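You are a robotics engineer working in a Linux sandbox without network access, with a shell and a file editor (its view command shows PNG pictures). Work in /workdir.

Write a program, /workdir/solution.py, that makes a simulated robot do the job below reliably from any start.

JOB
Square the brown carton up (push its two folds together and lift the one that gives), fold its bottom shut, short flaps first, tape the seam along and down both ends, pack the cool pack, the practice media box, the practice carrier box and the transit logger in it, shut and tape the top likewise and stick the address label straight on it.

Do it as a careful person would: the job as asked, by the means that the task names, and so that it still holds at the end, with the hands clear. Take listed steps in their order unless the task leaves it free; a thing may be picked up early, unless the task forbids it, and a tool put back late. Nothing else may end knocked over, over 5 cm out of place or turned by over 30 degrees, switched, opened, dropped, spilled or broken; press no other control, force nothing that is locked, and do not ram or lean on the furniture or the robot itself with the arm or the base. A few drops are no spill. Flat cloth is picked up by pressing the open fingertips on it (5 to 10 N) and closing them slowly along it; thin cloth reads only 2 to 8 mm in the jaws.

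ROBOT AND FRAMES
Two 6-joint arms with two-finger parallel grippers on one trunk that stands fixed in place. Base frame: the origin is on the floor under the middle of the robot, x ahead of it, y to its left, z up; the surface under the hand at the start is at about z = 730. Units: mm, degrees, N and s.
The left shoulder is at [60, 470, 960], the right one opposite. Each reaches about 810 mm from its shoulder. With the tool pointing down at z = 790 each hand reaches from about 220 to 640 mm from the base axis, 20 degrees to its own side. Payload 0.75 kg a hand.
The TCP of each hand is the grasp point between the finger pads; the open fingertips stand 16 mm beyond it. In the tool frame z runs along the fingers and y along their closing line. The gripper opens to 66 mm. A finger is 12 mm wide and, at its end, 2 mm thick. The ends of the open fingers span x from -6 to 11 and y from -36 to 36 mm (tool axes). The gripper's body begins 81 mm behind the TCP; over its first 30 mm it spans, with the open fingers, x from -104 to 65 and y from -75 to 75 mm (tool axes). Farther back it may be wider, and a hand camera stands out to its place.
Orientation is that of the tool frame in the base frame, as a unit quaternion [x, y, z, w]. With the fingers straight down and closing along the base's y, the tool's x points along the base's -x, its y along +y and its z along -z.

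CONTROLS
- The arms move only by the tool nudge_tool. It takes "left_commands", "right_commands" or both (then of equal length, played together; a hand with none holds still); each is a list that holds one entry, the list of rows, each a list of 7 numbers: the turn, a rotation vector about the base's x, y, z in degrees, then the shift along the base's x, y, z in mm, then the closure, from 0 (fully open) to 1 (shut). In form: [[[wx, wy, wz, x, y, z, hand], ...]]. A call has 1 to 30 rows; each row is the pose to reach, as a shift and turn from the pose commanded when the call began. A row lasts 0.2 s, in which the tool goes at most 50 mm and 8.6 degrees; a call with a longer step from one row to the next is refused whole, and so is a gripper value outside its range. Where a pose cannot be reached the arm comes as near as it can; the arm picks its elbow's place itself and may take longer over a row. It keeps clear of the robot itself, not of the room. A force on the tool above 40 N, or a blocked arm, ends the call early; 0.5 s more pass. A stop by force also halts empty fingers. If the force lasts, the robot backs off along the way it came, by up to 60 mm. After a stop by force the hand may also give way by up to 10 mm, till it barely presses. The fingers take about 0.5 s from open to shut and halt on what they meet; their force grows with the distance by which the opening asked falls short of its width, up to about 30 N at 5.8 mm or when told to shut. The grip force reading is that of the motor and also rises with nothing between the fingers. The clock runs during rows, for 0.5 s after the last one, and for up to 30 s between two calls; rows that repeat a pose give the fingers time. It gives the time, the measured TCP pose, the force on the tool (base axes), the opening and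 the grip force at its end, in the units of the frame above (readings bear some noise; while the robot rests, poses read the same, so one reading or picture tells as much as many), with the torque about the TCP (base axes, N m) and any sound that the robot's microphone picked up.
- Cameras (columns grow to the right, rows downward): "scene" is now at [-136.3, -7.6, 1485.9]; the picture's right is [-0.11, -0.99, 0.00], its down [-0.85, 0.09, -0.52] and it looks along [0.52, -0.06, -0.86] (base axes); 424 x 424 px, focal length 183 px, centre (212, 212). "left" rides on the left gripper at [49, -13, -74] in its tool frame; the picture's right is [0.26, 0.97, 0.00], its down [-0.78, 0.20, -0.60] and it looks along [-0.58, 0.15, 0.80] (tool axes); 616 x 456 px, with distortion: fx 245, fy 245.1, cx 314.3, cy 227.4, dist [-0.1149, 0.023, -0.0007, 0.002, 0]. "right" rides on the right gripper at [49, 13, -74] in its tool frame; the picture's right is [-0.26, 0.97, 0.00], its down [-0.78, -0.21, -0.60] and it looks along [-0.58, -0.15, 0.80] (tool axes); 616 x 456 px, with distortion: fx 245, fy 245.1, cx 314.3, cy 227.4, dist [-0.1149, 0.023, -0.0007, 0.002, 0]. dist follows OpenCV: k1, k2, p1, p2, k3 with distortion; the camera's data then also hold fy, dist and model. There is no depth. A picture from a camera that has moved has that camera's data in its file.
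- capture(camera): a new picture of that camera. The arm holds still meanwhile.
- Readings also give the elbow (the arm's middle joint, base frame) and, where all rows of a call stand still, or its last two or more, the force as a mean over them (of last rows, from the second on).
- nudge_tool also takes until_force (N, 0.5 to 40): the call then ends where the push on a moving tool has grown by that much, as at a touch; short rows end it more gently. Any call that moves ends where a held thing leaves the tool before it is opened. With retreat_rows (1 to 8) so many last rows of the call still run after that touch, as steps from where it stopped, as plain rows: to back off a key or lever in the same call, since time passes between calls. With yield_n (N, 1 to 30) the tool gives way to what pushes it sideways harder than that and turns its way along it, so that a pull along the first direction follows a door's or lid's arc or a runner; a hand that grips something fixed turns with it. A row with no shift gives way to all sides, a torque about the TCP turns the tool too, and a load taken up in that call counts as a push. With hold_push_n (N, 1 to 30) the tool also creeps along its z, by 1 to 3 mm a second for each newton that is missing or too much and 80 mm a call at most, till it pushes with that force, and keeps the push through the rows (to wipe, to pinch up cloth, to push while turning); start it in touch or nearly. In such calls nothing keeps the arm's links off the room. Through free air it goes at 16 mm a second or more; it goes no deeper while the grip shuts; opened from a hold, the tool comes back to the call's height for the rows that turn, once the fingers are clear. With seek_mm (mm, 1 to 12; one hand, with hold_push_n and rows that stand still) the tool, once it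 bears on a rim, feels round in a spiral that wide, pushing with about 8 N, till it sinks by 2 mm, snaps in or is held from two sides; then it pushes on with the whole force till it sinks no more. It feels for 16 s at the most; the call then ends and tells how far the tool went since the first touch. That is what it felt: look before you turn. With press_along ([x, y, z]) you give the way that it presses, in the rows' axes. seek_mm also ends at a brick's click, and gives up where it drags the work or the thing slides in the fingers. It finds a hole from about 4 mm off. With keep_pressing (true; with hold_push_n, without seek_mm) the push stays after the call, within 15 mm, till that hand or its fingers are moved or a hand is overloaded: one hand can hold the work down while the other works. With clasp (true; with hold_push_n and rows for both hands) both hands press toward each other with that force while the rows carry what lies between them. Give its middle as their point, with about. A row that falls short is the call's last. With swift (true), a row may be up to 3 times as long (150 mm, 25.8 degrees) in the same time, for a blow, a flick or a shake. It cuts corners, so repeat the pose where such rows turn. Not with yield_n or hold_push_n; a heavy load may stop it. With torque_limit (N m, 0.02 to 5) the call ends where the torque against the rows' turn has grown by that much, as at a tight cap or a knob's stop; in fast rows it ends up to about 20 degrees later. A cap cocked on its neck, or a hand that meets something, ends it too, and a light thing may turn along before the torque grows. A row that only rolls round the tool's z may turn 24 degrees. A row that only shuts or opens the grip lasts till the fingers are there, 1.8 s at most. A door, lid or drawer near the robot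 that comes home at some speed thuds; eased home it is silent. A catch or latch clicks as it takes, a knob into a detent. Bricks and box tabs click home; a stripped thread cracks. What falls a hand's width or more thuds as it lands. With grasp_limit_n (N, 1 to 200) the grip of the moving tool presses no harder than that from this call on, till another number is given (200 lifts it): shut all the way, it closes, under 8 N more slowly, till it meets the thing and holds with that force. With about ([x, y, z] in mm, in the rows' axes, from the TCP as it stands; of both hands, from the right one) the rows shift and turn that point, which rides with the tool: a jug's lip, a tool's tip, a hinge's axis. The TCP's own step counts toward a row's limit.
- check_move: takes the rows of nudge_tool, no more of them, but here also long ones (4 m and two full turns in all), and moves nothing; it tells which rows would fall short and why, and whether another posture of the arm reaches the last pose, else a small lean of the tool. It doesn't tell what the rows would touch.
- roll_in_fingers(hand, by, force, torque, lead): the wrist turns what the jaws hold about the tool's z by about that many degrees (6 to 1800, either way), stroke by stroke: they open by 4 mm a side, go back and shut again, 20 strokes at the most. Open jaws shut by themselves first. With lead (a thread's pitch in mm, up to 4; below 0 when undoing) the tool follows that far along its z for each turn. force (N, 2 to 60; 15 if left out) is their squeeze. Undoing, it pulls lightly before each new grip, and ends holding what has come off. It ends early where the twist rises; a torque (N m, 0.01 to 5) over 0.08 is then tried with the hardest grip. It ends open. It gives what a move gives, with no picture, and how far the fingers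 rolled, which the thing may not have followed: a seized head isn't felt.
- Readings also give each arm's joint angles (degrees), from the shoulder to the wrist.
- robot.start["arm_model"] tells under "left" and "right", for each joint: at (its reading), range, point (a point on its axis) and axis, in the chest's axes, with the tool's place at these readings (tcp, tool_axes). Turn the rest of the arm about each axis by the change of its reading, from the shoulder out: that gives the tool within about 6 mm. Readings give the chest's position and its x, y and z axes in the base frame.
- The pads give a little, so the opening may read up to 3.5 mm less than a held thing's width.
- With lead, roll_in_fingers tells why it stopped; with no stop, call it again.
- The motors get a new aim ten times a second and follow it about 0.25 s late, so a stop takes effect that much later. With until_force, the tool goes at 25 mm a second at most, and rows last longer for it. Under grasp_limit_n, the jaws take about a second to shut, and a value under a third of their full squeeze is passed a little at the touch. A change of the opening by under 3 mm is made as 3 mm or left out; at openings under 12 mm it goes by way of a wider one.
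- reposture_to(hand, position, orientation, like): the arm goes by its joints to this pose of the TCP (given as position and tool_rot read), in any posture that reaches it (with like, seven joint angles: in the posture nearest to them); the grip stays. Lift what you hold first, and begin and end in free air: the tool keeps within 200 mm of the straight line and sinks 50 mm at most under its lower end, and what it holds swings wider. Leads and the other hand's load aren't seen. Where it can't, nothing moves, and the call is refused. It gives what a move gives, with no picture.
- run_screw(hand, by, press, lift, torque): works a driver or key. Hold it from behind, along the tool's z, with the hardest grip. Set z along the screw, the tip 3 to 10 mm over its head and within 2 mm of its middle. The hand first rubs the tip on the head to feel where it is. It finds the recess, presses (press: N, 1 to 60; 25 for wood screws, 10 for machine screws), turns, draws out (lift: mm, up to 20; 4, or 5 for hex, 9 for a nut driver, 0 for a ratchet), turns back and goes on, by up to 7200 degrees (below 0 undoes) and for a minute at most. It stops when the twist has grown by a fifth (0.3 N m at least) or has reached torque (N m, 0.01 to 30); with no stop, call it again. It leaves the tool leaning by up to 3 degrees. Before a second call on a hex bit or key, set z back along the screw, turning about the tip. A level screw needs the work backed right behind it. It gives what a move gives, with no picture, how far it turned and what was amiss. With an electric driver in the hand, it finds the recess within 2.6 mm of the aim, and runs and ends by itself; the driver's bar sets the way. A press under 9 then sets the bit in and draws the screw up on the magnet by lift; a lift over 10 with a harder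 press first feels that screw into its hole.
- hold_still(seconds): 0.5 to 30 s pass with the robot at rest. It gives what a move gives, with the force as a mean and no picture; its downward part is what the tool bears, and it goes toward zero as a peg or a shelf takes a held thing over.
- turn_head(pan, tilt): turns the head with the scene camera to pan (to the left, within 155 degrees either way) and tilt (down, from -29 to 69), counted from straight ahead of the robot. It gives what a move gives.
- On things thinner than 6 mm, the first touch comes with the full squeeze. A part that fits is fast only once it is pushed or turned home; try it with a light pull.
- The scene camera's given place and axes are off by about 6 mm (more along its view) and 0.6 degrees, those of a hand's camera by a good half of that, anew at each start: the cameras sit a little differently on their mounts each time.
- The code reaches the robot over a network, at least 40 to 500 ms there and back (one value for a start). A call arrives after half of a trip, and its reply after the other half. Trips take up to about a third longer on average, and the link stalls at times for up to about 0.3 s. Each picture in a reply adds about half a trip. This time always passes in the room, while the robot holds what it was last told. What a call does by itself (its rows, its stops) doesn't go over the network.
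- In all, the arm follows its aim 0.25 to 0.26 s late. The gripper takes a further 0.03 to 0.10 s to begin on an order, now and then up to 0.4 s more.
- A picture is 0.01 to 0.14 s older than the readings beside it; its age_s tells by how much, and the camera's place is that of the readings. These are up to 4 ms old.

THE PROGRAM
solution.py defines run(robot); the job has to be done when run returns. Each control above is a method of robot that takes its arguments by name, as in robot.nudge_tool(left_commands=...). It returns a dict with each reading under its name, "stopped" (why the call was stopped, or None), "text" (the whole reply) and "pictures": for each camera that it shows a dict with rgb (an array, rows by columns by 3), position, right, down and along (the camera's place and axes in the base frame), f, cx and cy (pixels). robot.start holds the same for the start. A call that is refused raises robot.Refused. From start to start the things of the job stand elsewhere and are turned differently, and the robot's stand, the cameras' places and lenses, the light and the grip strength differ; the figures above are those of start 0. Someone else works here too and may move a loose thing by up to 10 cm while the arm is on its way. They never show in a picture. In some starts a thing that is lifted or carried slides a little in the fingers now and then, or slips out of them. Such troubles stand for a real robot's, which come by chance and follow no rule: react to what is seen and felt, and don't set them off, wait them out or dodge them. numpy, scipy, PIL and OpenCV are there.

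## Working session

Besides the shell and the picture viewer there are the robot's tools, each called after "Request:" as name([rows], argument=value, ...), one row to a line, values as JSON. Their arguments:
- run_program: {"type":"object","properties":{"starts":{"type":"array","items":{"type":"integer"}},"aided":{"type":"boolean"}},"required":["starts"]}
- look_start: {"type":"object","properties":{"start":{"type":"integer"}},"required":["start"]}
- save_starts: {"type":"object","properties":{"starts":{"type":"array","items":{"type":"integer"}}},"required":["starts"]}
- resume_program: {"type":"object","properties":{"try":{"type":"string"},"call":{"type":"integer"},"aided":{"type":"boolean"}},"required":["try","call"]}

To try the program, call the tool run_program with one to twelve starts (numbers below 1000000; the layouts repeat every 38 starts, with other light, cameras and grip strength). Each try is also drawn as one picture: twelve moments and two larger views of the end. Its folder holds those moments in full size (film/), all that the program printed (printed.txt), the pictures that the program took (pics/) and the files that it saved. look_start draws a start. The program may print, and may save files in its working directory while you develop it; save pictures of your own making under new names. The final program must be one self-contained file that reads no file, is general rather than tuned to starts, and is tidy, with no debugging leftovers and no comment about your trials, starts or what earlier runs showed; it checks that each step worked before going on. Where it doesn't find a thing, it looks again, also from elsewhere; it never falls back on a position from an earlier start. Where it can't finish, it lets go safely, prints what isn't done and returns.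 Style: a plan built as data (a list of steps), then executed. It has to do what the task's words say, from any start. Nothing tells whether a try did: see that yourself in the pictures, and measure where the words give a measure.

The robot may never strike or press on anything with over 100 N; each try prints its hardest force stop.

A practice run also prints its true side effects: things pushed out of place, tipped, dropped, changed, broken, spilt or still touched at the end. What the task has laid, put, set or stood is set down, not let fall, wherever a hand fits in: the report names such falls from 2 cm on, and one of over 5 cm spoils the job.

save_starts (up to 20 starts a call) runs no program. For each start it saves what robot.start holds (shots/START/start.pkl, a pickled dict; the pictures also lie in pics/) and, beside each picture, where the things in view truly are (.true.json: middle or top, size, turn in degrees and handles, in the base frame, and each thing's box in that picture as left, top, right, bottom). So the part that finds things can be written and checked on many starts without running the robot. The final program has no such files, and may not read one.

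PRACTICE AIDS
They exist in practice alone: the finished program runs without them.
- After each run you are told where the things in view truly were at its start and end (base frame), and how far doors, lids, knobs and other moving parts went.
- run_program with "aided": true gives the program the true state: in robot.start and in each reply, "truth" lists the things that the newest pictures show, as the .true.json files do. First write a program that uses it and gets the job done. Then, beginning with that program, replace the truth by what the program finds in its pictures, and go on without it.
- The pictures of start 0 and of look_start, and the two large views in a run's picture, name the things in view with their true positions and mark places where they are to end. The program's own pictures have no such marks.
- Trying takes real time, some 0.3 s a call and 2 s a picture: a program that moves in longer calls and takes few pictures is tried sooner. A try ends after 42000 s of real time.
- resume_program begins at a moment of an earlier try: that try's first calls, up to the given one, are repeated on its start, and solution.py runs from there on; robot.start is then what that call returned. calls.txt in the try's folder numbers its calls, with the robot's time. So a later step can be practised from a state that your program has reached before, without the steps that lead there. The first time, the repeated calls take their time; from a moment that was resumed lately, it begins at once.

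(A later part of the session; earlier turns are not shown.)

```bash
cd /workdir && cat src/a_base.py src/h_tape.py
```

```text
"""Erect, fill, tape and label a carton with a two-armed robot. Units: mm, degrees, N."""
import itertools
from collections import namedtuple

import cv2
import numpy as np
from scipy.optimize import least_squares
from scipy.spatial.transform import Rotation


class Trouble(Exception):
    """A step did not turn out as it should."""


# ---------------------------------------------------------------- geometry

X, Y, Z = np.eye(3)
ZERO = np.zeros(3)
TABLE = 730.0
FINGER = 16.0
OPEN, SHUT = 0.0, 1.0


def vec(*values):
    return np.array(values, float)


def norm(v):
    return float(np.linalg.norm(v))


def unit(v):
    return np.asarray(v, float) / max(norm(v), 1e-9)


def cos_sin(angle):
    return np.cos(np.radians(angle)), np.sin(np.radians(angle))


def bearing(y, x):
    return np.degrees(np.arctan2(y, x))


def rot_x(angle):
    c, s = cos_sin(angle)
    return np.array([[1, 0, 0], [0, c, -s], [0, s, c]])


def rot_y(angle):
    c, s = cos_sin(angle)
    return np.array([[c, 0, s], [0, 1, 0], [-s, 0, c]])


def rot_z(angle):
    c, s = cos_sin(angle)
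    return np.array([[c, -s, 0], [s, c, 0], [0, 0, 1]])


def rotation(turn):
    return cv2.Rodrigues(np.radians(np.asarray(turn, float)))[0]


def turn_of(R):
    return np.degrees(Rotation.from_matrix(R).as_rotvec())


def frame(z, x):
    """Axes with the given z and an x as near as can be to the given one."""
    z = unit(z)
    y = unit(np.cross(z, x))
    return np.column_stack([np.cross(y, z), y, z])


def corners(low, high):
    return np.array(list(itertools.product(*zip(low, high))), float)


def skin(low, high, pitch=18):
    """Points spread over the surface of an axis-aligned block."""
    axes = [np.linspace(a, b, int(abs(b - a) / pitch) + 2) for a, b in zip(low, high)]
    points = np.array(list(itertools.product(*axes)))
    return points[(np.isclose(points, low) | np.isclose(points, high)).any(1)]


class Place(namedtuple("Place", "x y yaw z", defaults=(0.0,))):
    """A level frame, z above the table."""

    @property
    def R(self):
        return rot_z(self.yaw)

    def world(self, points):
        return np.asarray(points, float) @ self.R.T + (self.x, self.y, TABLE + self.z)

    def local(self, points):
        return (points - self.world(ZERO)) @ self.R

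    def tip(self, point, R, force=ZERO, grip=OPEN, finger=0):
        """The pose with the fingertips (or one finger's, -1 or 1) at a point, all given in this frame."""
        return self.pose(point, R, vec(0, 34 * finger, FINGER), force, grip)

    def pose(self, point, R, lever=ZERO, force=ZERO, grip=None):
        """The pose that brings the lever's end, which rides with the tool, to a point and pushes there."""
        return Pose(self.world(point - R @ lever), self.R @ R, grip, self.R @ force, lever)

    def toward(self, other, share):
        return Place(*(a + (b - a) * share for a, b in zip(self, other)))

    def distance(self, other, radius=100.0):
        return np.hypot(self.x - other.x, self.y - other.y) + radius * np.radians(abs(self.yaw - other.yaw))


class Block(namedtuple("Block", "place low high")):
    """An obstacle, given by two corners in a frame on the table."""

    def gap(self, points):
        local = self.place.local(points)
        outside = np.maximum(vec(*self.low) - local, local - self.high)
        return (np.linalg.norm(np.maximum(outside, 0), axis=1) + np.minimum(outside.max(1), 0)).min()


class Pose(namedtuple("Pose", "p R grip force lever", defaults=(None, ZERO, ZERO))):
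    """A pose of the TCP, the closure, and the force that the tool is to exert at a point in tool axes."""

    @property
    def tip(self):
        return self.p + self.R[:, 2] * FINGER

    def shifted(self, shift):
        return Pose(self.p + shift, self.R, self.grip, ZERO, self.lever)

    def gripping(self, grip):
        return self._replace(grip=grip)


DOWN = frame(-Z, -X)


def sideways(arm, lean):
    """A hand that leans toward its own side, with its closing line along x."""
    return rot_x(-arm.side * lean) @ rot_z(90 * arm.side) @ DOWN


def closure(opening):
    return max(0.0, 1 - opening / 66)


# ---------------------------------------------------------------- one arm

UPPER_ARM, FOREARM, HAND, ELBOW_KINK = 305.9, 300.0, 199.7, 11.25
JOINT_RANGE = np.array([[-175, 175], [-104, 70], [ELBOW_KINK + 5, 178], [-175, 175], [-105, 126], [-175, 175]])
JOINT_STIFFNESS = vec(70, 170, 190, 65, 90, 30)  # N m per radian
JOINT_FRICTION = vec(0.15, 0.72, 0.42, 0.33, 0.33, 0.25)  # degrees by which a moving joint trails
JOINT_SAG = vec(0, 0.13, 0.11, 0.5, 0.5, 1.3)  # degrees per N m of the arm's own weight
NO_LOAD = (0.0, ZERO), np.zeros((0, 3))
HAND_BODY = np.vstack([skin((-32, -75, -110), (32, 75, -81)), skin((-104, -22, -130), (-32, 22, -85)),
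                       skin((32, -31, -100), (65, 31, -70)), skin((-35, -35, -235), (35, 35, -110), 40)])


def hand_points(grip):
    """Points on the hand's surface, in tool axes."""
    half = 33 * (1 - grip)
    sections = [(FINGER, -6, 11, 2.5), (-2, -12, 15, 8), (-20, -17, 20, 14), (-38, -23, 24, 19), (-58, -28, 28, 26)]
    fingers = [(x, side * (half + y), z) for z, back, front, thick in sections
               for x in (back, 2, front) for y in (0, thick) for side in (1, -1)]
    return np.vstack([fingers, HAND_BODY])


class Arm:
    """Kinematics, calibration and servo model of one arm. Its joint angles and poses are the true ones."""

    def __init__(self, name):
        self.name = name
        self.side = 1 if name == "left" else -1
        self.shoulder = self.given_shoulder = vec(60, 470 * self.side, 960)
        self.tilt = np.eye(3)
        self.encoder_error = np.zeros(6)
        self.slack = np.zeros(6)
        self.bias = np.zeros(6)
        self.load, self.carried = NO_LOAD  # weight and where it acts, and points on the carried thing, in tool axes
        self.q = self.now = self.gap = self.wrench = None  # as measured
        self.goal = self.goal_q = None  # as wanted
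        self.drive = self.aim = None  # as told to the motors, without and with the allowance for friction
        self.doubt = 1.0  # how far the aim is in doubt, from 0 to 1

    def chain(self, q):
        """The TCP's position and axes, and each joint's axis and a point on it."""
        s = -self.side
        waist = self.tilt @ rot_z(s * q[0])
        forearm = waist @ rot_y(q[1] + q[2])
        rolled = forearm @ rot_z(s * q[3])
        R = rolled @ rot_y(q[4]) @ rot_z(s * q[5])
        elbow = self.shoulder + (waist @ rot_y(q[1] + ELBOW_KINK))[:, 2] * UPPER_ARM
        wrist = elbow + forearm[:, 2] * FOREARM
        axes = np.array([s * Z, waist[:, 1], waist[:, 1], s * forearm[:, 2], rolled[:, 1], s * R[:, 2]])
        return wrist + R[:, 2] * HAND, R, axes, np.array([self.shoulder, self.shoulder, elbow, elbow, wrist, wrist])

    def pose(self, q, grip=None):
        return Pose(*self.chain(q)[:2], grip)

    def joints(self, pose, near=None):
        """Joint angles for a pose: the wrist bent its usual way, or whichever way lies nearer to near."""
        s = -self.side
        wrist = (pose.p - pose.R[:, 2] * HAND - self.shoulder) @ self.tilt
        waist = bearing(wrist[1], wrist[0])
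        cosine = (wrist @ wrist - UPPER_ARM ** 2 - FOREARM ** 2) / (2 * UPPER_ARM * FOREARM)
        elbow = np.degrees(np.arccos(np.clip(cosine, -1, 0.985)))
        c, n = cos_sin(elbow)
        lean = bearing(np.hypot(*wrist[:2]), wrist[2]) - bearing(FOREARM * n, UPPER_ARM + FOREARM * c)
        M = (self.tilt @ rot_z(waist) @ rot_y(lean + elbow)).T @ pose.R
        bend = np.degrees(np.arccos(np.clip(M[2, 2], -1, 1)))
        ways = [vec(s * waist, lean - ELBOW_KINK, elbow + ELBOW_KINK, s * bearing(w * M[1, 2], w * M[0, 2]),
                    w * bend, s * bearing(w * M[2, 1], -w * M[2, 0])) for w in (1, -1)]
        return ways[0] if near is None else min(ways, key=lambda q: abs(q - near).sum())

    def margin(self, q):
        """Degrees to the nearest joint limit, or to a stretched arm."""
        read = q - self.encoder_error
        return min((read - JOINT_RANGE[:, 0]).min(), (JOINT_RANGE[:, 1] - read).min(), q[2] - ELBOW_KINK - 16)

    def give(self, q, force=ZERO, lever=ZERO):
        """How far the motors' aims must lie beyond q to bear the arm and its load and to exert the force."""
        p, R, axes, pivots = self.chain(q)
        shoulder, elbow, wrist = pivots[::2]

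        def torque(point, push):
            return (np.cross(point - pivots, push) * axes).sum(1) / 1000

        masses = ((1, 0.79, shoulder + 0.74 * (elbow - shoulder)), (3, 0.73, elbow + 0.62 * (wrist - elbow)),
                  (5, 0.91, wrist + R @ vec(-16, 0, 93)))
        weight = sum(torque(point, Z * 9.81 * mass) * (np.arange(6) <= joint) for joint, mass, point in masses)
        effort = torque(p + R @ lever, force) + torque(p + R @ self.load[1], Z * self.load[0])
        return JOINT_SAG * weight + np.degrees(effort / JOINT_STIFFNESS)

    def mounted(self, p, R):
        """A pose as the robot gives it, moved along with the error of the arm's mount."""
        return Pose(self.shoulder + self.tilt @ (p - self.given_shoulder), self.tilt @ R)

    def read(self, reply):
        pose = self.mounted(reply[self.name + "_position"], Rotation.from_quat(reply[self.name + "_tool_rot"]).as_matrix())
        self.q = self.joints(pose, np.delete(vec(*reply[self.name + "_joint angles"]), 2)) + self.encoder_error
        self.gap = reply[self.name + "_finger_gap"]
        self.now = self.pose(self.q, closure(self.gap))
        self.wrench = vec(*reply[self.name + "_ft_force"], *reply[self.name + "_moment"])

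    def find_aim(self):
        """Work out the motors' present aims from the torque that they make."""
        p, _, axes, pivots = self.chain(self.q - self.encoder_error)
        torque = ((np.cross(p - pivots, self.wrench[:3]) / 1000 + self.wrench[3:]) * axes).sum(1)
        unloaded = self.give(self.q, -Z * self.load[0], self.load[1])
        self.aim = self.q - self.encoder_error + unloaded - np.degrees(torque / JOINT_STIFFNESS)
        self.doubt = 0.9

    def refine_aim(self):
        """After a long move through free air, what the arm has missed tells where its aim truly is."""
        self.aim = self.aim + self.doubt * np.clip(self.q - self.goal_q - self.bias, -2, 2)
        self.doubt = max(self.doubt / (1 + self.doubt), 0.1)

    def start_afresh(self, grip):
        self.goal, self.goal_q = self.now.gripping(grip), self.q
        self.drive = self.q - self.encoder_error + self.give(self.q)

    def command(self, q, pose):
        """The motors' aims and the closure that bring the arm to q and have it do what the pose says."""
        drive = q - self.encoder_error + self.give(q, pose.force, pose.lever)
        self.slack = np.clip(self.slack + (drive - self.drive) / 0.15, -1, 1)
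        self.drive, self.goal, self.goal_q = drive, pose, q
        return np.clip(drive + self.slack * JOINT_FRICTION + self.bias, *JOINT_RANGE.T), pose.grip

    def miss(self):
        """How far the fingertips and the carried thing are from where they should be."""
        points = np.vstack([corners((0, -35, FINGER), (0, 35, FINGER)), self.carried])
        return np.linalg.norm(points @ (self.now.R - self.goal.R).T + self.now.p - self.goal.p, axis=1).max()

    def surface(self, pose):
        """Points on the hand and on what it carries."""
        return np.vstack([hand_points(pose.grip or OPEN), self.carried]) @ pose.R.T + pose.p


# ---------------------------------------------------------------- taping

TAPING_SPOT = Place(402, -120, 16)
GUN_GRIP, GUN_ROLLER, GUN_WEIGHT = vec(45, 0, 20), vec(234, -33, 29), vec(125, 10, 29)
GUN_HOLD = rot_y(-4) @ DOWN
GUN_ALOFT = vec(32, 0, 118, -115, 108, -25)
GUN_YAWS = 14, 17  # the wrist can follow the whole seam only between these
WALL = HALF_LENGTH + 12  # where the roller's axis is when it touches an end wall
LANDING = -101  # where it comes down on the top
HEADINGS = (-100, -25, 60, 88, 108, 119), (3, -5, -15, -24, -32, -38)  # places along the seam, and how the gun leans there


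class HeldGun:
    """How the tape gun sits in the right hand, and the strokes that its roller makes on the carton."""

    def __init__(self, job):
        self.job, self.rig, self.arm = job, job.rig, job.rig.right
        self.slip = (0.0, 0.0)
        self.overhang = self.aside = 0.0
        self.laid = LANDING

    def in_tool(self, points, slip):
        return (points - GUN_GRIP + X * self.overhang) @ rotation((0, *slip)).T @ GUN_HOLD

    def seen_slip(self):
        """How far the gun has turned in the fingers, by where its roller's black end shows."""
        view, = self.rig.look(self.arm)
        level = colours(view)[2]
        darkness = 1 - level / (cv2.morphologyEx(level, cv2.MORPH_CLOSE, np.ones((21, 1))) + 0.03)
        slips = list(itertools.product(np.arange(-11, 11, 0.25), np.arange(-10, 6, 0.5)))
        face = GUN_ROLLER + skin((-8, -9, 25), (8, 9, 25), 4)
        points = np.array([self.in_tool(face, slip) for slip in slips]) @ self.arm.now.R.T + self.arm.now.p
        scores = sample(darkness, view, points).mean(1)
        if scores.max() < 0.4 or not 15 < self.arm.gap < 28:
            raise Trouble("the tape gun has slipped")
        return slips[scores.argmax()]

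    def measure(self):
        self.slip = self.seen_slip()

    def at(self, y, z, heading=None, force=(0, 0)):
        """The roller at y along the seam and z above it, the gun's head turned from straight down toward y."""
        c, s = cos_sin(np.interp(y, *HEADINGS) if heading is None else heading)
        lid = self.job.box.lid
        R = rot_z(np.clip(lid.yaw, *GUN_YAWS) - lid.yaw) @ frame(-X, (0, s, -c)) @ GUN_HOLD
        return {self.arm: lid.pose((self.aside, y, z), R, self.in_tool(GUN_ROLLER, self.slip), (0, *force), SHUT)}

    def roller(self, slip=None):
        return self.job.box.lid.local(self.arm.now.p + self.arm.now.R @ self.in_tool(GUN_ROLLER, slip or self.slip))

    def lay(self, *stations, **pace):
        """Move, and tell whether tape was heard to come off the roll."""
        before = self.rig.heard.count("rip")
        self.rig.move(*stations, **pace)
        return self.rig.heard.count("rip") > before

    def insist(self, stroke, *arguments):
        """Make a stroke, if need be again and a little to either side, till it lays tape."""
        for attempt, self.aside in enumerate((self.aside, 6, -6)):
            if stroke(attempt, *arguments):
                return
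        raise Trouble("no tape comes off the gun")

    def up_the_end(self, attempt):
        self.rig.move(self.at(-WALL - 16, -50), speed=12, turn=3)
        self.rig.settle(self.arm, within=3, tries=2)
        self.rig.move(self.at(2 + 4 * attempt - WALL, -50, force=(8, 0)), speed=3)
        return self.lay(self.at(2 + 4 * attempt - WALL, -8, force=(8, 0)), speed=4)

    def land(self, y):
        self.rig.move(self.at(self.roller()[1], 27), speed=6, turn=3)
        self.rig.move(self.at(y, 25), speed=8, turn=3)
        self.measure()
        self.rig.move(self.at(y, 22), speed=5)
        self.rig.settle(self.arm, tries=2)
        self.rig.move(self.at(y, 12, force=(0.5, -8)), speed=3)

    def roll(self, end):
        """Roll along the top for as long as tape comes. The pressure is reckoned anew from the height felt on the way."""
        start = self.roller()[1]
        for y in np.linspace(start, end, int(abs(end - start) / 22) + 2):
            self.measure()
            _, felt, z = self.roller()
            if self.lay(self.at(y, np.clip(z, 6, 20), force=(1.5, -9)), speed=5, turn=2):
                self.laid = self.roller()[1]
            if self.roller()[1] < (felt + y) / 2 - 8:
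                raise Trouble("the roller is caught")
            if self.roller()[1] > self.laid + 33:
                return False
        return True

    def along_the_top(self, attempt, end):
        if attempt:
            self.land(max(self.laid - 40, LANDING))
        return self.roll(end)

    def down_the_end(self, attempt):
        rig, heading, wall = self.rig, -56 - 2 * attempt, WALL - 6 - 4 * attempt
        if attempt:
            rig.move(self.at(WALL + 12, -45, heading), self.at(WALL + 12, 27, heading), speed=8)
            self.land(70)
        self.roll(108)
        rig.move(self.at(119, 11, force=(1.5, -7)), speed=3, turn=2)
        rig.move(self.at(WALL + 3, 8, -46, (1, -3)), self.at(WALL + 7, 1, heading), speed=3, turn=2)
        rig.settle(self.arm, within=3, tries=2)
        rig.move(self.at(WALL - 2, 2, heading, (-2, 0)), self.at(wall, 7, heading, (-7, 0)), speed=3)
        sag = np.clip(7 - self.roller(self.seen_slip())[2], 5, 30)
        rig.move(self.at(wall, max(7, sag - 7), heading, (-7, 0)), speed=3)
        return self.lay(self.at(wall, sag - 56, heading, (-7, -1)), speed=4)

    def cut(self):
        """Tip the blade against the tape and draw the gun away."""
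        z = self.roller()[2]
        self.rig.move(self.at(WALL - 5, z, -34, (-7, 0)), speed=3, turn=2)
        self.rig.move(self.at(WALL + 16, z + 5), self.at(WALL + 16, 45), self.at(0, 70), self.at(-145, 60), speed=14, turn=3)


def gun_way(job, place):
    """Stations by which the gun leaves the table. It is tipped onto its head, for held level it would swivel in the fingers."""
    arm, blocks = job.rig.right, job.obstacles()

    def tipped(angle, aside):
        c, s = cos_sin(angle)
        foot = place.toward(Place(min(place.x - 30, 305), place.y + aside, 0), angle / 60)
        return foot.pose(GUN_GRIP * (1, 1, c) + Z * 210 * s, rot_y(angle) @ GUN_HOLD, grip=SHUT)

    def room(way):
        return min(block.gap(arm.surface(pose)) for pose in way[3:] for block in blocks)

    way = max(([tipped(angle, aside) for angle in range(4, 61, 8)] for aside in range(-30, 76, 15)), key=room)
    return [{arm: pose} for pose in (*way, way[-1].shifted((-80, 0, 82)), arm.pose(GUN_ALOFT, SHUT))]


def take_gun(job):
    rig, arm = job.rig, job.rig.right

    def hand(place, lift=0.0):
        return {arm: place.pose(GUN_GRIP + Z * lift, GUN_HOLD, grip=closure(38))}

    place = job.approach(GUN, *(lambda place, lift=lift: hand(place, lift) for lift in (95, 42, 0)), within=1.5)
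    if arm.miss() > 6:
        raise Trouble("the fingers do not get down round the tape gun's handle")
    pose = arm.goal
    rig.move({arm: pose.gripping(SHUT)}, hold=3)
    del job.places[GUN]
    job.held[arm] = GUN, place, pose
    gun = HeldGun(job)
    gun.measure()
    arm.carried = gun.in_tool(np.vstack([skin(*block, pitch=45) for block in GUN.bulk]), gun.slip)
    arm.load = (4.5, gun.in_tool(GUN_WEIGHT, gun.slip))
    *tipping, aloft = gun_way(job, place)
    rig.move(*tipping, speed=11, turn=3)
    job.travel(aloft, speed=14, turn=4)
    return gun


def put_back(job, arm):
    thing, place, pose = job.held[arm]
    way = gun_way(job, place)[::-1] if thing is GUN else [{arm: pose.shifted(Z * 65).gripping(SHUT)}]
    for station in way[:2]:
        job.travel(station, speed=16, turn=4)
    job.rig.move(*way[2:], speed=11, turn=3)
    set_down(job, arm, pose)
    job.places[thing] = place


def bare_spots(box, views):
    """The spots along the seam and down both ends where the card shows no stronger colour than beside them."""
    scene, left, right = views
    spots = [(scene, y, 0) for y in range(-102, 103, 12)]
    spots += [(view, side * HALF_LENGTH, -depth) for view, side in ((left, 1), (right, -1)) for depth in (12, 22, 32, 40)]

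    def saturation(view, xs, y, z):
        return np.median(sample(colours(view)[1], view, box.lid.world([[(side * x, y, z) for x in xs] for side in (1, -1)])))

    return [(y, z) for view, y, z in spots if saturation(view, (8, 12, 16), y, z) < 1.2 * saturation(view, (33, 38, 43), y, z)]


def tape_seam(job):
    """The left hand holds the flaps shut while the right one runs the gun up one end, along the seam and down the other."""
    rig, (left, right) = job.rig, job.rig.arms

    def astride(box, z, press=0.0):
        middle = FLAP / 2 * (cos_sin(box.near)[1] - cos_sin(box.far)[1]) * min(z / 50, 1)
        return {left: box.lid.tip((middle, 70, z), rot_z(-8) @ sideways(left, 28), -Z * press)}

    def on_far_flap(z, press=0.0):
        return {left: job.box.lid.tip((60, 92, z), rot_z(-42) @ sideways(left, 68), -Z * press, SHUT)}

    slide_box(job, TAPING_SPOT, 12)
    job.park(right)
    box = job.approach(None, lambda box: astride(box, 95))
    rig.move(astride(box, 62), speed=20)
    rig.settle(left, tries=2)
    rig.move(astride(box, 0, 10), speed=6)
    job.box = box._replace(**dict.fromkeys(FLAPS, 90))
    job.see_box()
    gun = take_gun(job)
    job.travel(gun.at(-145, 55), speed=14, turn=3.5)
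    gun.measure()
    gun.insist(gun.up_the_end)
    rig.move(gun.at(-WALL - 3, 10, force=(3, 1)), gun.at(-WALL, 26), speed=5)
    gun.land(LANDING)
    gun.insist(gun.along_the_top, -62)
    gun.overhang = np.clip(gun.roller()[2] - 12, -10, 15)
    gun.insist(gun.along_the_top, -25)

    rig.move(astride(job.box, 45), speed=6)
    rig.move(on_far_flap(35), speed=15)
    rig.settle(left, tries=2)
    rig.move(on_far_flap(0, 12), speed=5)
    gun.insist(gun.along_the_top, 92)
    gun.insist(gun.down_the_end)
    gun.cut()
    rig.move(on_far_flap(50), speed=8)
    put_back(job, right)
    views = inspect(job)
    if bare_spots(job.box, views):
        raise Trouble("the tape has gaps")
    job.box = job.box._replace(**dict.fromkeys(FLAPS, 90))
```

```bash
cd /workdir && cat src/e_see.py
```

```text
# ---------------------------------------------------------------- finding things in pictures

TINTS = {"brown": (4, 0.085), "pale orange": (4, 0.085), "orange": (0, 0.16), "yellow": (27, 0.14), "pale green": (110, 0.04),
         "green": (110, 0.13), "blue": (-179, 0.14)}  # hue, and the saturation from which it counts
BURNT = 246
# A part's faces show its cue, but for so many last ones, the holes. Print or blur may hide all but the share that is due.
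Part = namedtuple("Part", "cue weight faces holes due", defaults=(0, 1.0))


def channels(view):
    """Red, green and blue relative to the table. Where brown or blue is burnt out, its likely colour is restored."""
    rgb = cv2.GaussianBlur(view.rgb.astype(np.float32), (0, 0), 0.6)
    (r, g, b), (burnt_r, burnt_g, burnt_b) = np.moveaxis(rgb / view.camera.white, 2, 0), np.moveaxis(rgb > BURNT, 2, 0)
    brown = burnt_r & (0.4 * g < b) & (b < 0.82 * g)
    g = np.where(brown & burnt_g, np.maximum(g, 1.5 * b), g)
    r = np.where(brown, np.maximum(r, 1.25 * g), r)
    b = np.where(burnt_b & (r < 0.7 * g), np.maximum(b, 1.45 * g), b)
    return np.float32([r, g, b])


def colours(view):
    """Hue, saturation and relative brightness of each pixel."""
    if "colours" not in view.maps:
        r, g, b = channels(view)
        u, v, level = r - b, (2 * g - r - b) / 3 ** 0.5, np.maximum(np.maximum(r, g), b)
        light = float(np.percentile(level[::4, ::4], 88) * (1 + 0.6 * (view.rgb[::4, ::4] > BURNT).mean()))
        view.maps["colours"] = bearing(v, u), np.hypot(u, v) / (r + g + b + 0.02), level / light
    return view.maps["colours"]


def evidence(view, cue):
    """For each pixel: 1 where it shows the cue, -1 where it doesn't, 0 where it is too dark to tell."""
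    if cue not in view.maps:
        hue, saturation, level = colours(view)
        lit, burnt = np.clip((level - 0.38) / 0.15, 0, 1), view.rgb > BURNT
        if cue == "light":
            shown = np.clip((level - 0.65) / 0.25, -1, 1)
        elif cue == "print":
            detail = cv2.morphologyEx(level, cv2.MORPH_BLACKHAT, np.ones((7, 7)))
            shown = np.clip(cv2.blur(detail, (7, 7)) / 0.04 - 1, np.where(burnt[..., 2], -0.1, -0.6), 1) * lit
        else:
            centre, half = TINTS[cue]
            if "orange" in cue:
                hue = np.where(burnt[..., 0], hue - np.clip(hue, 0, 30), hue)
            if "pale" in cue:
                lit = lit * ~burnt[..., 1]
            kin = np.clip((24 - abs((hue - centre + 180) % 360 - 180)) / 10, 0, 1)
            shown = np.clip((saturation * kin - half) / min(half, 0.14), -1, 1)
            shown = shown * np.where(shown > 0, np.clip((level - 0.1) / 0.1, 0, 1), lit)
        doubtful = "orange" in cue and view.camera.white.max() > BURNT
        view.maps[cue] = np.float32(shown * (0.3 if doubtful else 1))
    return view.maps[cue]


def sample(values, view, points):
    """A picture's values where the view shows a grid of points."""
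    pixels = view.project(points.reshape(-1, 3)).reshape(len(points), -1, 2)
    return cv2.remap(values, pixels.astype(np.float32), None, cv2.INTER_LINEAR)


def table_colour(view):
    """The colour of white: the table's or, if that is burnt out, that of the greys in the picture."""
    pixels = view.project(skin((280, -560, TABLE), (620, 420, TABLE), 10)).round().astype(int)
    pixels = pixels[((pixels >= 0) & (pixels < view.rgb.shape[1::-1])).all(1)]
    samples = view.rgb[pixels[:, 1], pixels[:, 0]].astype(float)
    white = np.median(samples[samples.min(1) >= np.percentile(samples.min(1), 70)], axis=0)
    if white.max() < BURNT:
        return white
    greys = view.rgb[(view.rgb.max(2) < BURNT) & (view.rgb.min(2) > 30)].astype(float)
    return 300 * np.median(greys / greys.mean(1, keepdims=True), axis=0)


def outline(faces, pieces=4):
    """The faces with more points along their sides, so that they can bend with the lens."""
    shares = np.arange(pieces)[:, None] / pieces
    return (faces[:, :, None] * (1 - shares) + np.roll(faces, -1, 1)[:, :, None] * shares).reshape(len(faces), -1, 3)


class Window:
    """The evidence for a part in the region of one view where it may be."""

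    def __init__(self, view, part, slack, size):
        self.view = view
        self.signs = [1] * (len(part.faces) - part.holes) + [-1] * part.holes
        points = part.faces.reshape(-1, 3)
        distance = np.linalg.norm(points - view.p, axis=1).mean()
        pixels = view.project((points[:, None] + corners((-slack, -slack, 0), (slack, slack, slack))).reshape(-1, 3))
        shape = view.rgb.shape[1::-1]
        self.low, high = (np.clip(edge, 0, shape).astype(int) for edge in (pixels.min(0), pixels.max(0) + 1))
        self.usable = (high - self.low).min() > 6 and (points.mean(0) - view.p) @ view.R[:, 2] > 20
        if self.usable:
            region = evidence(view, part.cue)[self.low[1]:high[1], self.low[0]:high[0]]
            extent = np.maximum((high - self.low) * size // (high - self.low).max(), 2)
            self.evidence, self.zoom = cv2.resize(region, tuple(extent.tolist())), extent / (high - self.low)
            self.weight = part.weight * min(distance / view.K[0, 0], 1.6) ** 2 / self.zoom.prod()

    def cover(self, faces):
        pixels = (self.view.project(faces.reshape(-1, 3)) + 0.5 - self.low) * self.zoom - 0.5
        mask = np.zeros(self.evidence.shape, np.float32)
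        for polygon, sign in zip((np.clip(pixels, -3000, 3000) * 16).astype(np.int32).reshape(len(faces), -1, 2), self.signs):
            cv2.fillPoly(mask, [polygon], sign, shift=4)
        return mask

    def score(self, faces):
        return self.weight * cv2.sumElems(self.cover(faces) * self.evidence)[0]


def fit(model, guess, steps, views, pull=0.0, size=260):
    """The parameters with which the model's parts cover their cues best, and the share of the worst one that agrees.

    The search starts with the given steps; pull is what a step away from the guess costs, in square mm.
    """
    guess, steps = vec(*guess), vec(*steps)
    windows = [[window for window in (Window(view, part, 15 + 3 * steps[0], size) for view in views) if window.usable]
               for part in model(*guess)]

    def score(values):
        outlines = [outline(part.faces) for part in model(*values)]
        return (sum(window.score(faces) for faces, group in zip(outlines, windows) for window in group)
                - pull * abs((values - guess) / np.maximum(steps, 1e-9)).sum())

    best, top = guess, score(guess)
    for scale in (1, 0.5, 0.25, 0.12, 0.06):
        for _ in range(8):
            before = best
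            for step in np.diag(steps * scale)[steps > 0]:
                for trial in (best + step, best - step):
                    value = score(trial)
                    if value > top:
                        best, top = trial, value
                        break
            if best is before:
                break
            value = score(2 * best - before)
            if value > top:
                best, top = 2 * best - before, value
    shares = []
    for part, group in zip(model(*best), windows):
        for sign in (1, -1)[:1 + bool(part.holes)]:
            votes = [sign * window.weight * window.evidence[window.cover(outline(part.faces)) == sign] for window in group]
            shares.append(sum(vote.clip(0).sum() for vote in votes) / (part.due * sum(abs(vote).sum() for vote in votes) + 40))
    return best, min(shares)


def in_reach(x):
    return (210 < x) & (x < 675)


def search(thing, views):
    """The few places on the table where a thing's outline, seen from above, matches the views best."""
    cell = 4.0
    xs, ys = np.arange(140, 720, cell), np.arange(*thing.y_range, cell)
    grid = np.stack(np.meshgrid(xs, ys), -1).reshape(-1, 2)
    scores = np.ones((len(thing.yaws), 1)) * in_reach(grid[:, 0])
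    for part in thing.parts:
        points = np.column_stack([grid, np.full(len(grid), TABLE + part.faces[..., 2].max())])
        plan = sum(sample(evidence(view, part.cue), view, points.reshape(len(ys), -1, 3)).clip(0) for view in views)
        half = int(np.linalg.norm(part.faces[..., :2], axis=2).max() / cell) + 1.5
        for score, yaw in zip(scores, thing.yaws):
            stamp = np.zeros((int(8 * half),) * 2, np.float32)
            for left, face in zip(range(len(part.faces), 0, -1), part.faces @ rot_z(yaw).T):
                cv2.fillPoly(stamp, [((face[:, :2] / cell + half) * 4).astype(np.int32)], 1 if left > part.holes else -1)
            stamp = cv2.resize(stamp, None, fx=0.25, fy=0.25, interpolation=cv2.INTER_AREA)
            match = cv2.filter2D(plan, -1, stamp / stamp.clip(0).sum(), borderType=cv2.BORDER_CONSTANT).ravel()
            score *= (0.1 + match.clip(0)) ** (1 / len(thing.parts))
    enough = 0.6 * scores.max()
    for _ in range(5):
        turn, spot = np.unravel_index(scores.argmax(), scores.shape)
        if scores[turn, spot] >= enough:
            yield (*grid[spot], thing.yaws[turn])
        alike = cos_sin(np.subtract(thing.yaws, thing.yaws[turn]))[0] > 0
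        scores[np.ix_(alike, np.linalg.norm(grid - grid[spot], axis=1) < 60)] = -np.inf


def locate(thing, views, last=None):
    """The place of a thing that lies on the table, or None. Where it was last seen has the benefit of the doubt."""
    def rated(guess, pull=0.0, credit=1.0):
        (x, y, yaw), agreement = fit(thing.model, guess, (5, 5, 5), views, pull, size=170)
        if last and np.hypot(x - last.x, y - last.y) > 150:
            credit = 0.8
        return credit * agreement * in_reach(x) * (thing in ITEMS or abs(yaw) < 75), Place(x, y, yaw)

    fits = [rated(guess) for guess in search(thing, views)] + ([rated(last[:3], 12, 1.15)] if last else [])
    if thing in ITEMS:
        fits += [rated(vec(0, 0, turn) + max(fits)[1][:3]) for turn in (90, 180)]
    agreement, place = max(fits)
    return place if agreement > thing.likeness else None


# ---------------------------------------------------------------- what the things look like

def rectangle(x0, x1, y0, y1, z):
    return np.array([[(x0, y0, z), (x1, y0, z), (x1, y1, z), (x0, y1, z)]], float)


def cuboid(x0, x1, y0, y1, z0, z1):
    low, high = rectangle(x0, x1, y0, y1, z0)[0], rectangle(x0, x1, y0, y1, z1)[0]
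    return np.array([high, *([low[k - 1], low[k], high[k], high[k - 1]] for k in range(4))])


def disc(x, y, z, radius):
    c, s = cos_sin(np.arange(0, 360, 22.5))
    return np.column_stack([x + radius * c, y + radius * s, np.full(len(c), z)])[None]


class Thing:
    """A rigid thing on the table: its looks, its bulk (pairs of corners), and where and how turned to seek it."""

    likeness = 0.62

    def __init__(self, name, parts, bulk, y_range, yaws):
        self.name, self.parts, self.bulk, self.y_range, self.yaws = name, parts, bulk, y_range, yaws

    def model(self, *place):
        return [part._replace(faces=Place(*place).world(part.faces)) for part in self.parts]

    def blocks(self, place):
        return [Block(place, low, high) for low, high in self.bulk]


class Item(Thing):
    """A thing to pack: a block of one tint, or with a printed white top that has a stripe along one side."""

    likeness = 0.36

    def __init__(self, name, length, width, height, tint, stripe=None):
        self.length, self.width, self.height = length, width, height
        x, y = length / 2, width / 2
        parts = [Part(tint, 1, cuboid(1 - x, x - 1, 1 - y, y - 1, 0, height - 1))]
        if stripe:
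            parts = [Part(stripe, 0.7, rectangle(2 - x, x - 2, 0.54 * y, y - 2, height), due=0.45),
                     Part(tint, 0.5, np.vstack([parts[0].faces[::2], rectangle(2 - x, x - 2, 2 - y, 0.54 * y, height)]), 1),
                     Part("print", 0.3, rectangle(-0.7 * x, 0.7 * x, -0.6 * y, 0.3 * y, height))]
        super().__init__(name, parts, [((-x, -y, 0), (x, y, height))], (-60, 680), range(0, 360 if stripe else 180, 12))


COOL_PACK = Item("cool pack", 100, 54, 24, "blue")
MEDIA_BOX = Item("practice media box", 90, 54, 38, "pale green", "green")
CARRIER_BOX = Item("practice carrier box", 100, 40, 26, "pale orange", "orange")
LOGGER = Item("transit logger", 68, 40, 18, "yellow")
ITEMS = COOL_PACK, MEDIA_BOX, CARRIER_BOX, LOGGER
GUN = Thing("tape gun", [Part("blue", 1, disc(126, 26.5, 55, 36)), Part("blue", 1, cuboid(-59, 64, -9, 9, 16, 43))],
            [((-62, -11, 0), (70, 11, 45)), ((70, -28, 0), (178, 80, 58)), ((178, -48, 0), (244, 25, 56))],
            (-720, -100), range(-56, 57, 8))
LABEL = Thing("address label",
              [Part("blue", 2, rectangle(41, 57, -38, 38, 76), due=0.7), Part("print", 0.5, rectangle(-48, -30, -24, 24, 76), due=0.7),
               Part("light", 0.5, np.vstack([rectangle(-25, 41, -38, 38, 76), rectangle(-25, 82, 38, 58, 76),
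                                             rectangle(-25, 82, -58, -38, 76), rectangle(60, 82, -38, 38, 76)]), 3)],
              [((-34, -60, 0), (85, 60, 75))], (-860, -300), range(-60, 61, 10))
FLAT = Thing("flat carton", [Part("brown", 1, np.vstack([cuboid(-124, 124, -257, -38, 3, 11), cuboid(-122, 122, -38, 108, 2, 7)]))],
             [((-125, -258, 0), (125, 110, 13))], (-520, 420), range(-60, 61, 6))

HALF_WIDTH, HALF_LENGTH, HALF_HEIGHT, FLAP = 78.5, 113.5, 50.75, 74.0
FLAPS = "near", "far", "left", "right"
ON_FLAPS, ON_BOTTOM = 126.0, 52.5  # height of the carton's middle


class Box(namedtuple("Box", "x y yaw z pitch shear near far left right skirt")):
    """The opened carton: its middle, its turn about its own y, its upper flaps' folds, and its lower half's length."""

    @property
    def middle(self):
        return Place(*self[:4])

    @property
    def rim(self):
        return Place(self.x, self.y, self.yaw, self.z + HALF_HEIGHT)

    @property
    def lid(self):
        return Place(self.x, self.y, self.yaw, self.z + ON_BOTTOM)

    def faces(self):
        across, along = rot_z(self.shear) @ X * HALF_WIDTH, Y * HALF_LENGTH
        faces = []
        for middle, half, fold, top in ((-across, along, self.near, 51), (across, -along, self.far, 51),
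                                        (along, across, self.left, 47), (-along, -across, self.right, 47)):
            c, s = cos_sin(fold)
            edge = np.array([middle - half, middle + half]) + Z * top
            faces.append([*edge, *(edge[::-1] - Z * (top + self.skirt))])
            faces.append([*edge, *(edge[::-1] + FLAP * (c * Z + s * unit(np.cross(half, Z))))])
        return np.array(faces) @ rot_y(self.pitch).T

    def block(self):
        points = self.faces().reshape(-1, 3)
        return Block(self.middle, points.min(0), points.max(0))

    def holds(self, place, margin=0.0):
        x, y, _ = abs(self.middle.local(place.world(ZERO)))
        return x < HALF_WIDTH - margin and y < HALF_LENGTH - margin

    def fitted(self, views, **steps):
        """The carton as the views show it, with its place and the named figures free, and how well it agrees."""
        def model(*values):
            return [Part("brown", 1, Place(*values[:4]).world(Box(*values).faces()))]

        box, steps = self, [{"x": 8, "y": 8, "yaw": 4, **steps}.get(field, 0) for field in self._fields]
        for _ in range(5):
            values, agreement = fit(model, box, steps, views, pull=6)
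            box, before = Box(*values), box
            if box.middle.distance(before.middle) < 15:
                break
        return box, agreement
```

```bash
cd /workdir && cat src/f_job.py src/i_label.py
```

```text
# ---------------------------------------------------------------- what is known, and keeping it up to date

LEAFLET_ZONE = Block(ROOM, (665, -420, 0), (999, 330, 275))
CALIBRATION_POSTURES = (((55, 10, 60, 5, 80, 45), (50, -10, 60, -20, 85, 95)),
                        ((50, -10, 125, -40, 45, -20), (60, -5, 140, -95, 70, 45)),
                        ((35, 5, 70, 0, 65, -10), (55, 0, 130, -65, 60, 60)),
                        ((15, -20, 125, 45, 35, -10), (40, 15, 70, -20, 45, 55)),
                        ((-10, -20, 110, 70, 80, 15), (10, -15, 80, 0, 70, 25)),
                        ((-5, 5, 60, 55, 105, 20), (10, -25, 120, 55, 70, 20)))
LOOKOUTS = {"left": (((330, 380, 1080), (430, 280, 740)), ((400, 290, 1100), (470, 110, 740)), ((380, 520, 1060), (400, 450, 740))),
            "right": (((330, -470, 1080), (420, -440, 760)), ((400, -380, 1100), (450, -260, 740)), ((360, -620, 1060), (380, -580, 780)))}


class Job:
    """The robot, and where the things are."""

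    def __init__(self, robot):
        self.rig = Rig(robot)
        self.places = {}
        self.box = None
        self.held = {}  # for each arm that holds something, how to put it down again
        self.moved_aside = set()
        self.attempt = 0
        self.heap = 0  # how much higher than planned things may lie in the carton
        self.flat_spot = self.folding_spot = self.table_edge = None

    def obstacles(self, but=None):
        blocks = [block for thing, place in self.places.items() if thing is not but for block in thing.blocks(place)]
        return [LEAFLET_ZONE, *blocks] + ([self.box.block()] if self.box else [])

    def travel(self, station, **pace):
        self.rig.travel(station, self.obstacles(), **pace)

    def park(self, *arms, lookout=0):
        poses = {arm: camera_at(arm, *np.array(LOOKOUTS[arm.name][lookout]), Y * arm.side) for arm in arms}
        self.travel({arm: pose.gripping(SHUT if arm in self.held else OPEN) for arm, pose in poses.items()})

    def find(self, thing, *arms, retreat=()):
        """Look for a thing from where the hands are and, if need be, from elsewhere."""
        for lookout in (None, 1, 2, 0):
            if lookout == 1:
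                self.rig.move(*retreat, speed=20)
            if lookout is not None:
                self.park(*arms, lookout=lookout)
            place = locate(thing, self.rig.look("scene", *arms), self.places.get(thing))
            if place:
                turns = round((place.yaw - self.places.get(thing, place).yaw) / 180)
                self.places[thing] = place._replace(yaw=place.yaw - 180 * turns)
                return self.places[thing]
        raise Trouble(f"the {thing.name} is not to be seen")

    def see_box(self, **steps):
        box, agreement = self.box.fitted(self.rig.look("scene", *(arm for arm in self.rig.arms if arm not in self.held)), **steps)
        if agreement < 0.85:
            raise Trouble("the carton does not stand as it should")
        self.box = box
        return box

    def approach(self, thing, *stations, within=2.0, **steps):
        """Go up to a thing (None is the opened carton) by way of stations, each a function of the thing's place.

        The thing is looked at from each station. If it has been moved, the hands go back and begin anew.
        """
        for _ in range(5):
            trail = []
            for station in stations:
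                before = self.places[thing] if thing else self.box
                poses = station(before)
                if trail:
                    self.rig.move(poses, speed=20 if len(trail) == 1 else 10)
                else:
                    self.travel(poses)
                now = self.find(thing, *poses, retreat=trail[::-1]) if thing else self.see_box(**steps)
                there = all(norm(arm.goal.p - pose.p) < 20 for arm, pose in poses.items())
                if not there or Place(*now[:3]).distance(Place(*before[:3])) > (12 if trail else 25):
                    break
                if trail:
                    if any(arm.miss() > 12 for arm in poses):
                        raise Trouble("something is in the hands' way")
                    self.rig.settle(*poses, within=within, tries=2)
                trail.append(poses)
            else:
                return now
            if there:
                self.rig.move(*trail[::-1], speed=20)
        raise Trouble("things keep moving")


def survey(job):
    rig = job.rig
    views = rig.look(*rig.arms)
    for postures in CALIBRATION_POSTURES:
        rig.travel({arm: arm.pose(vec(*q), OPEN) for arm, q in zip(rig.arms, postures)}, [])
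        views += rig.look(*rig.arms)
    half_view = bearing(200, rig.robot.start["pictures"]["scene"]["f"])
    rig.read(rig.robot.turn_head(pan=-5, tilt=float(71 - half_view)))  # the lens resolves best near its edge
    job.park(*rig.arms)
    views += rig.look("scene", *rig.arms)
    if calibrate(list(rig.cameras.values()), views) > 0.6:
        raise Trouble("the cameras do not agree")
    for arm in rig.arms:
        arm.read(rig.reply)
        arm.start_afresh(OPEN)
    for view in views[-3:]:
        view.camera.white = table_colour(view)
    for thing, arm in [(FLAT, rig.left), (GUN, rig.right), (LABEL, rig.right), *((item, rig.left) for item in ITEMS)]:
        job.places[thing] = locate(thing, [view for view in views[-3:] if view.camera.arm in (arm, None)]) or job.find(thing, arm)
    choose_spots(job)


def choose_spots(job):
    roll = job.places[GUN].world((124, 27, 0))
    job.flat_spot = Place(390, max(roll[1] + 363, -45), 0)
    job.folding_spot = Place(365, max(job.flat_spot.y - 25, -40), 3)
    job.table_edge = max(job.places[item].y + item.width / 2 for item in ITEMS) + 35


# ---------------------------------------------------------------- handling the things to pack

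Grasp = namedtuple("Grasp", "turn lean offset")  # about the vertical, about the closing line, and along the item


def hand_on(item, place, grasp, roll=0.0):
    R = rot_y(roll) @ rot_x(-grasp.lean) @ rot_z(-90) @ DOWN
    point = (0, grasp.offset, min(max(item.height, 22), 32))
    return place._replace(yaw=place.yaw + grasp.turn).pose(point, R, grip=closure(item.width + 14))


def easiest(job, item, choices):
    """Of pairs of place and grasp, the one that leaves the left hand most room: that room, the pair, the hand's pose."""
    arm, blocks, rated = job.rig.left, job.obstacles(but=item), []
    for (place, grasp), roll in itertools.product(choices, (0, 12, -12)):
        pose = hand_on(item, place, grasp, roll)
        points = hand_points(pose.grip) @ pose.R.T + pose.p
        reach = min(min(arm.margin(q), q[4] - 14) for q in (arm.joints(pose), arm.joints(pose.shifted(Z * 75)))) - 3
        room = min(8, reach, STAND_PLATE.gap(points) - 28, *(block.gap(points) + 3 for block in blocks))
        rated.append((room - 0.3 * abs(roll) - 0.05 * abs(grasp.lean) + 0.01 * reach, room, place, grasp, pose))
    return max(rated, key=lambda entry: entry[0])[1:]


def pick(job, item, grasps):
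    """Take an item off the table with the left hand. Gives the grasp used."""
    rig, arm = job.rig, job.rig.left
    chosen = []

    def above(place):
        _, _, grasp, pose = easiest(job, item, [(place, grasp) for grasp in grasps])
        chosen.append(grasp)
        return {arm: pose.shifted(Z * 75)}

    def lower(by):
        return lambda place: {arm: easiest(job, item, [(place, chosen[-1])])[3].shifted(Z * by)}

    place = job.approach(item, above, lower(32), lower(0))
    pose = arm.goal
    rig.move({arm: pose.gripping(SHUT)}, hold=4, grasp_limit_n=10)
    check_hold(arm, item)
    del job.places[item]
    job.held[arm] = item, place, pose
    arm.carried = (place.world(corners(*item.bulk[0])) - pose.p) @ pose.R
    arm.load = (1.0, ZERO)
    rig.move({arm: arm.goal.shifted(Z * 75)}, speed=15)
    check_hold(arm, item)
    return chosen[-1]


def check_hold(arm, item):
    if not -6 < arm.gap - item.width < 4:
        raise Trouble(f"the {item.name} is not squarely in the fingers")


def set_down(job, arm, pose):
    """Lower what the hand holds from just above the pose, let go and rise."""
    rig = job.rig
    rig.move({arm: pose.shifted(Z * 14).gripping(SHUT)}, speed=14)
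    rig.settle(arm, tries=2)
    rig.move({arm: pose.gripping(SHUT)}, speed=5)
    del job.held[arm]
    arm.load, arm.carried = NO_LOAD
    rig.move({arm: pose}, hold=2, grasp_limit_n=200)
    rig.move({arm: pose.shifted(Z * 75)}, speed=18)


def footprint(item, place):
    return place.world(skin(*item.bulk[0], pitch=25))


def move_aside(job, item, keep_clear):
    """Put an item on a free and handy part of the table."""
    others = job.obstacles(but=item)

    def room(place):
        points = footprint(item, place)
        gaps = [min(block.gap(points) for block in others) - 18, min(block.gap(points) for block in keep_clear),
                job.table_edge - points[:, 1].max(), points[:, 0].min() - 270]
        return min(*gaps, 20) + 0.1 * min(gaps[0], 40) - 0.01 * abs(place.x - 420)

    spots = itertools.product(range(310, 571, 20), range(230, int(job.table_edge), 15), (0, 45, 90, 135))
    spots = sorted(itertools.starmap(Place, spots), key=room)[-4:]
    grasp = pick(job, item, [Grasp(turn, lean, 0) for turn in (90, -90) for lean in (0, 15, -15, 30, -30)])
    _, spot, _, pose = easiest(job, item, [(spot._replace(yaw=spot.yaw + turn), grasp) for spot in spots for turn in (0, 180)])
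    job.travel({job.rig.left: pose.shifted(Z * 65).gripping(SHUT)}, speed=30)
    check_hold(job.rig.left, item)
    set_down(job, job.rig.left, pose)
    job.places[item] = spot
    job.moved_aside.add(item)


def working_room(job):
    """Where the carton and the left hand need to be."""
    y = job.flat_spot.y
    return [Block(ROOM, (0, -300, -50), (540, max(y + 175, 200), 300)), Block(ROOM, (0, -300, 28), (500, y + 310, 300)),
            Block(ROOM, (305, -300, 16), (420, job.folding_spot.y + 275, 300))]


def clear_room(job):
    keep_clear = working_room(job) + [Block(place, (-135, -258, -50), (135, 120, 99)) for place in sliding_way(job)[1:]]
    for item in sorted(ITEMS, key=lambda item: -item.height):
        depth = -min(block.gap(footprint(item, job.places[item])) for block in keep_clear)
        if depth > (25 if item in job.moved_aside else 4):
            move_aside(job, item, keep_clear)


def pack(job, item, y, floor, lean, offset):
    """Put an item into the carton, y along it and floor above the table."""
    rig, arm = job.rig, job.rig.left
    grasps = [Grasp(turn, lean, offset) for turn in (90, -90)]
    if job.attempt and (job.box.holds(job.places[item], 22) or job.box.holds(job.find(item, arm))):
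        del job.places[item]
        job.heap = 14
        return
    floor += job.heap
    if easiest(job, item, [(job.places[item], grasp) for grasp in grasps])[0] < 0:
        move_aside(job, item, working_room(job)[:1])
    pick(job, item, grasps)

    def inside(box, lift=0.0, tip=0.0):
        pose = hand_on(item, Place(*box.middle.world((0, y, 0))[:2], box.yaw, floor), Grasp(0, lean + tip, offset))
        return pose.shifted(Z * lift).gripping(SHUT) if lift else pose

    over = 222 - floor
    box = job.approach(None, lambda box: {arm: inside(box, over, 12)}, near=8, far=8)
    check_hold(arm, item)
    rig.move({arm: inside(box, over - 45, 4)}, speed=20)
    rig.settle(arm)
    rig.move({arm: inside(box, 60)}, speed=20)
    pose = inside(box)
    set_down(job, arm, pose)
    rig.move({arm: inside(box, over - 45, 4).gripping(pose.grip)}, {arm: inside(box, over, 12).gripping(pose.grip)})


# ---------------------------------------------------------------- the label

LABEL_SPOT = vec(-25, 0, 0)  # on the carton's top
PINCH = vec(-46, 22, 0)  # where the fingertips hold the label
HANG = vec(36, -48, 74)  # where they are, from there, when the drooping label's lowest corner touches down
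FEEDER_TOP = 76


def pinching(label, heading, back=0.0, up=0.0, grip=SHUT, pitch=55):
    """The right hand at the label's corner, one finger above it and one below."""
    return label.tip(PINCH + Z * up - rot_z(heading) @ X * back, frame(rot_z(heading) @ rot_y(pitch) @ X, -X), grip=grip)


def pressing(arm, label, x=110, z=70, force=0.0):
    return {arm: label.tip((x, 0, z), rot_z(-115) @ sideways(arm, 52), -Z * force, SHUT)}


def label_spot(box):
    return Place(*box.lid.world(LABEL_SPOT)[:2], box.yaw + 90, box.lid.z)


def see_label(job, guess):
    """The label's place on the carton."""
    def model(*place):
        top = job.box.lid.world(rectangle(-HALF_WIDTH, HALF_WIDTH, -HALF_LENGTH, HALF_LENGTH, 0))
        return [Part("brown", 1, np.vstack([top, Place(*place).world(rectangle(-57, 57, -38, 38, 0))]), 1),
                LABEL.model(*raised(Place(*place), -FEEDER_TOP))[0]]

    views = job.rig.look("scene", job.rig.left)
    for _ in range(2):
        guess, agreement = fit(model, guess, (8, 8, 5, 0), views, pull=4)
    if agreement < 0.6:
        raise Trouble("the address label is not on the carton")
    return Place(*guess)


def take_label(job):
    rig, arm = job.rig, job.rig.right

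    def heading(place):
        def room(angle):
            points = arm.surface(pinching(raised(place, FEEDER_TOP), angle, 40))
            return min(STAND_PLATE.gap(points), 32)

        return max((-85, -95, -105, -115), key=room)

    def hand(place, back, up, grip=closure(31), pitch=55):
        return {arm: pinching(raised(place, FEEDER_TOP), heading(place), back, up, grip, pitch)}

    place = job.approach(LABEL, lambda place: hand(place, -10, 115, OPEN, 62))
    rig.move(hand(place, 38, 45), hand(place, 38, 0), speed=14)
    rig.settle(arm)
    rig.move(hand(place, 0, 0), speed=5)
    rig.settle(arm)
    rig.move(hand(place, 0, 3, SHUT), hold=5)
    rig.move(hand(place, 0, 125, SHUT), speed=7)
    if fit(LABEL.model, place[:3], (3, 3, 3), rig.look("scene", arm), pull=40)[1] > LABEL.likeness:
        raise Trouble("the address label has stayed on its feeder")
    job.held[arm] = LABEL, place, heading(place)
    arm.carried = corners((0, -55, -80), (85, 25, 0)) @ place.R.T @ arm.goal.R + Z * FINGER


def stick_label(job):
    """The right hand lays the label down; the left one holds it there while the right one lets go."""
    rig, (left, right) = job.rig, job.rig.arms

    def laying(up, back=0.0, grip=SHUT):
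        return {right: pinching(aim, heading, back, up, grip)}

    def hanging(share, up=6.0):
        return {right: pinching(aim, heading, up=up).shifted(aim.R @ (HANG * (share ** 2, share ** 2, share)))}

    if right not in job.held:
        take_label(job)
    heading = job.held[right][2]
    for _ in range(3):
        aim = spot = label_spot(job.see_box())
        job.travel({**hanging(1, 45), **pressing(left, spot)}, speed=20, turn=4)
        if label_spot(job.box.fitted(rig.look("scene", left))[0]).distance(spot) < 40:
            break
        job.park(left, right)
    rig.move(hanging(1, 22), speed=8)
    rig.settle(right)
    rig.move(*map(hanging, np.linspace(1, 0, 9)), speed=4)
    for _ in range(2):
        askew = see_label(job, spot).yaw - spot.yaw
        if abs(askew) < 2:
            break
        aim = aim._replace(yaw=aim.yaw - askew)
        rig.move(hanging(0.1), hanging(0), speed=4, turn=2)
    rig.move(pressing(left, spot, 25, 25), speed=15)
    rig.move(pressing(left, spot, 25, -2, 9), speed=5, hold=3)
    del job.held[right]
    right.load, right.carried = NO_LOAD
    rig.move(laying(12, 0, 0.75), hold=2)
    rig.move(laying(16, 45, 0.75), speed=4)
    rig.move({**laying(90, 60, 0.75), **pressing(left, spot)}, speed=12)
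    job.park(right)
    see_label(job, label_spot(job.see_box()))


def smooth_label(job):
    """Press the label on all over."""
    rig, (left, right) = job.rig, job.rig.arms

    def hand(label, x, z, force=0.0):
        return {right: label.tip((x, 0, z), rot_z(-90) @ sideways(right, 20), -Z * force, closure(44))}

    box = job.approach(None, lambda box: {**pressing(left, label_spot(box)), **hand(label_spot(box), -90, 50)})
    label = see_label(job, label_spot(box))
    for x in (42, 14, -14, -42):
        rig.move(hand(label, x, 15), speed=20)
        rig.move(hand(label, x, -2, 8), speed=7, hold=2)
        rig.move(hand(label, x, 18), speed=10)
    rig.move(hand(label, -90, 50), speed=15)
    spot = label_spot(job.see_box())
    if abs(see_label(job, spot).yaw - spot.yaw) > 8:
        raise Trouble("the address label sits askew")
```

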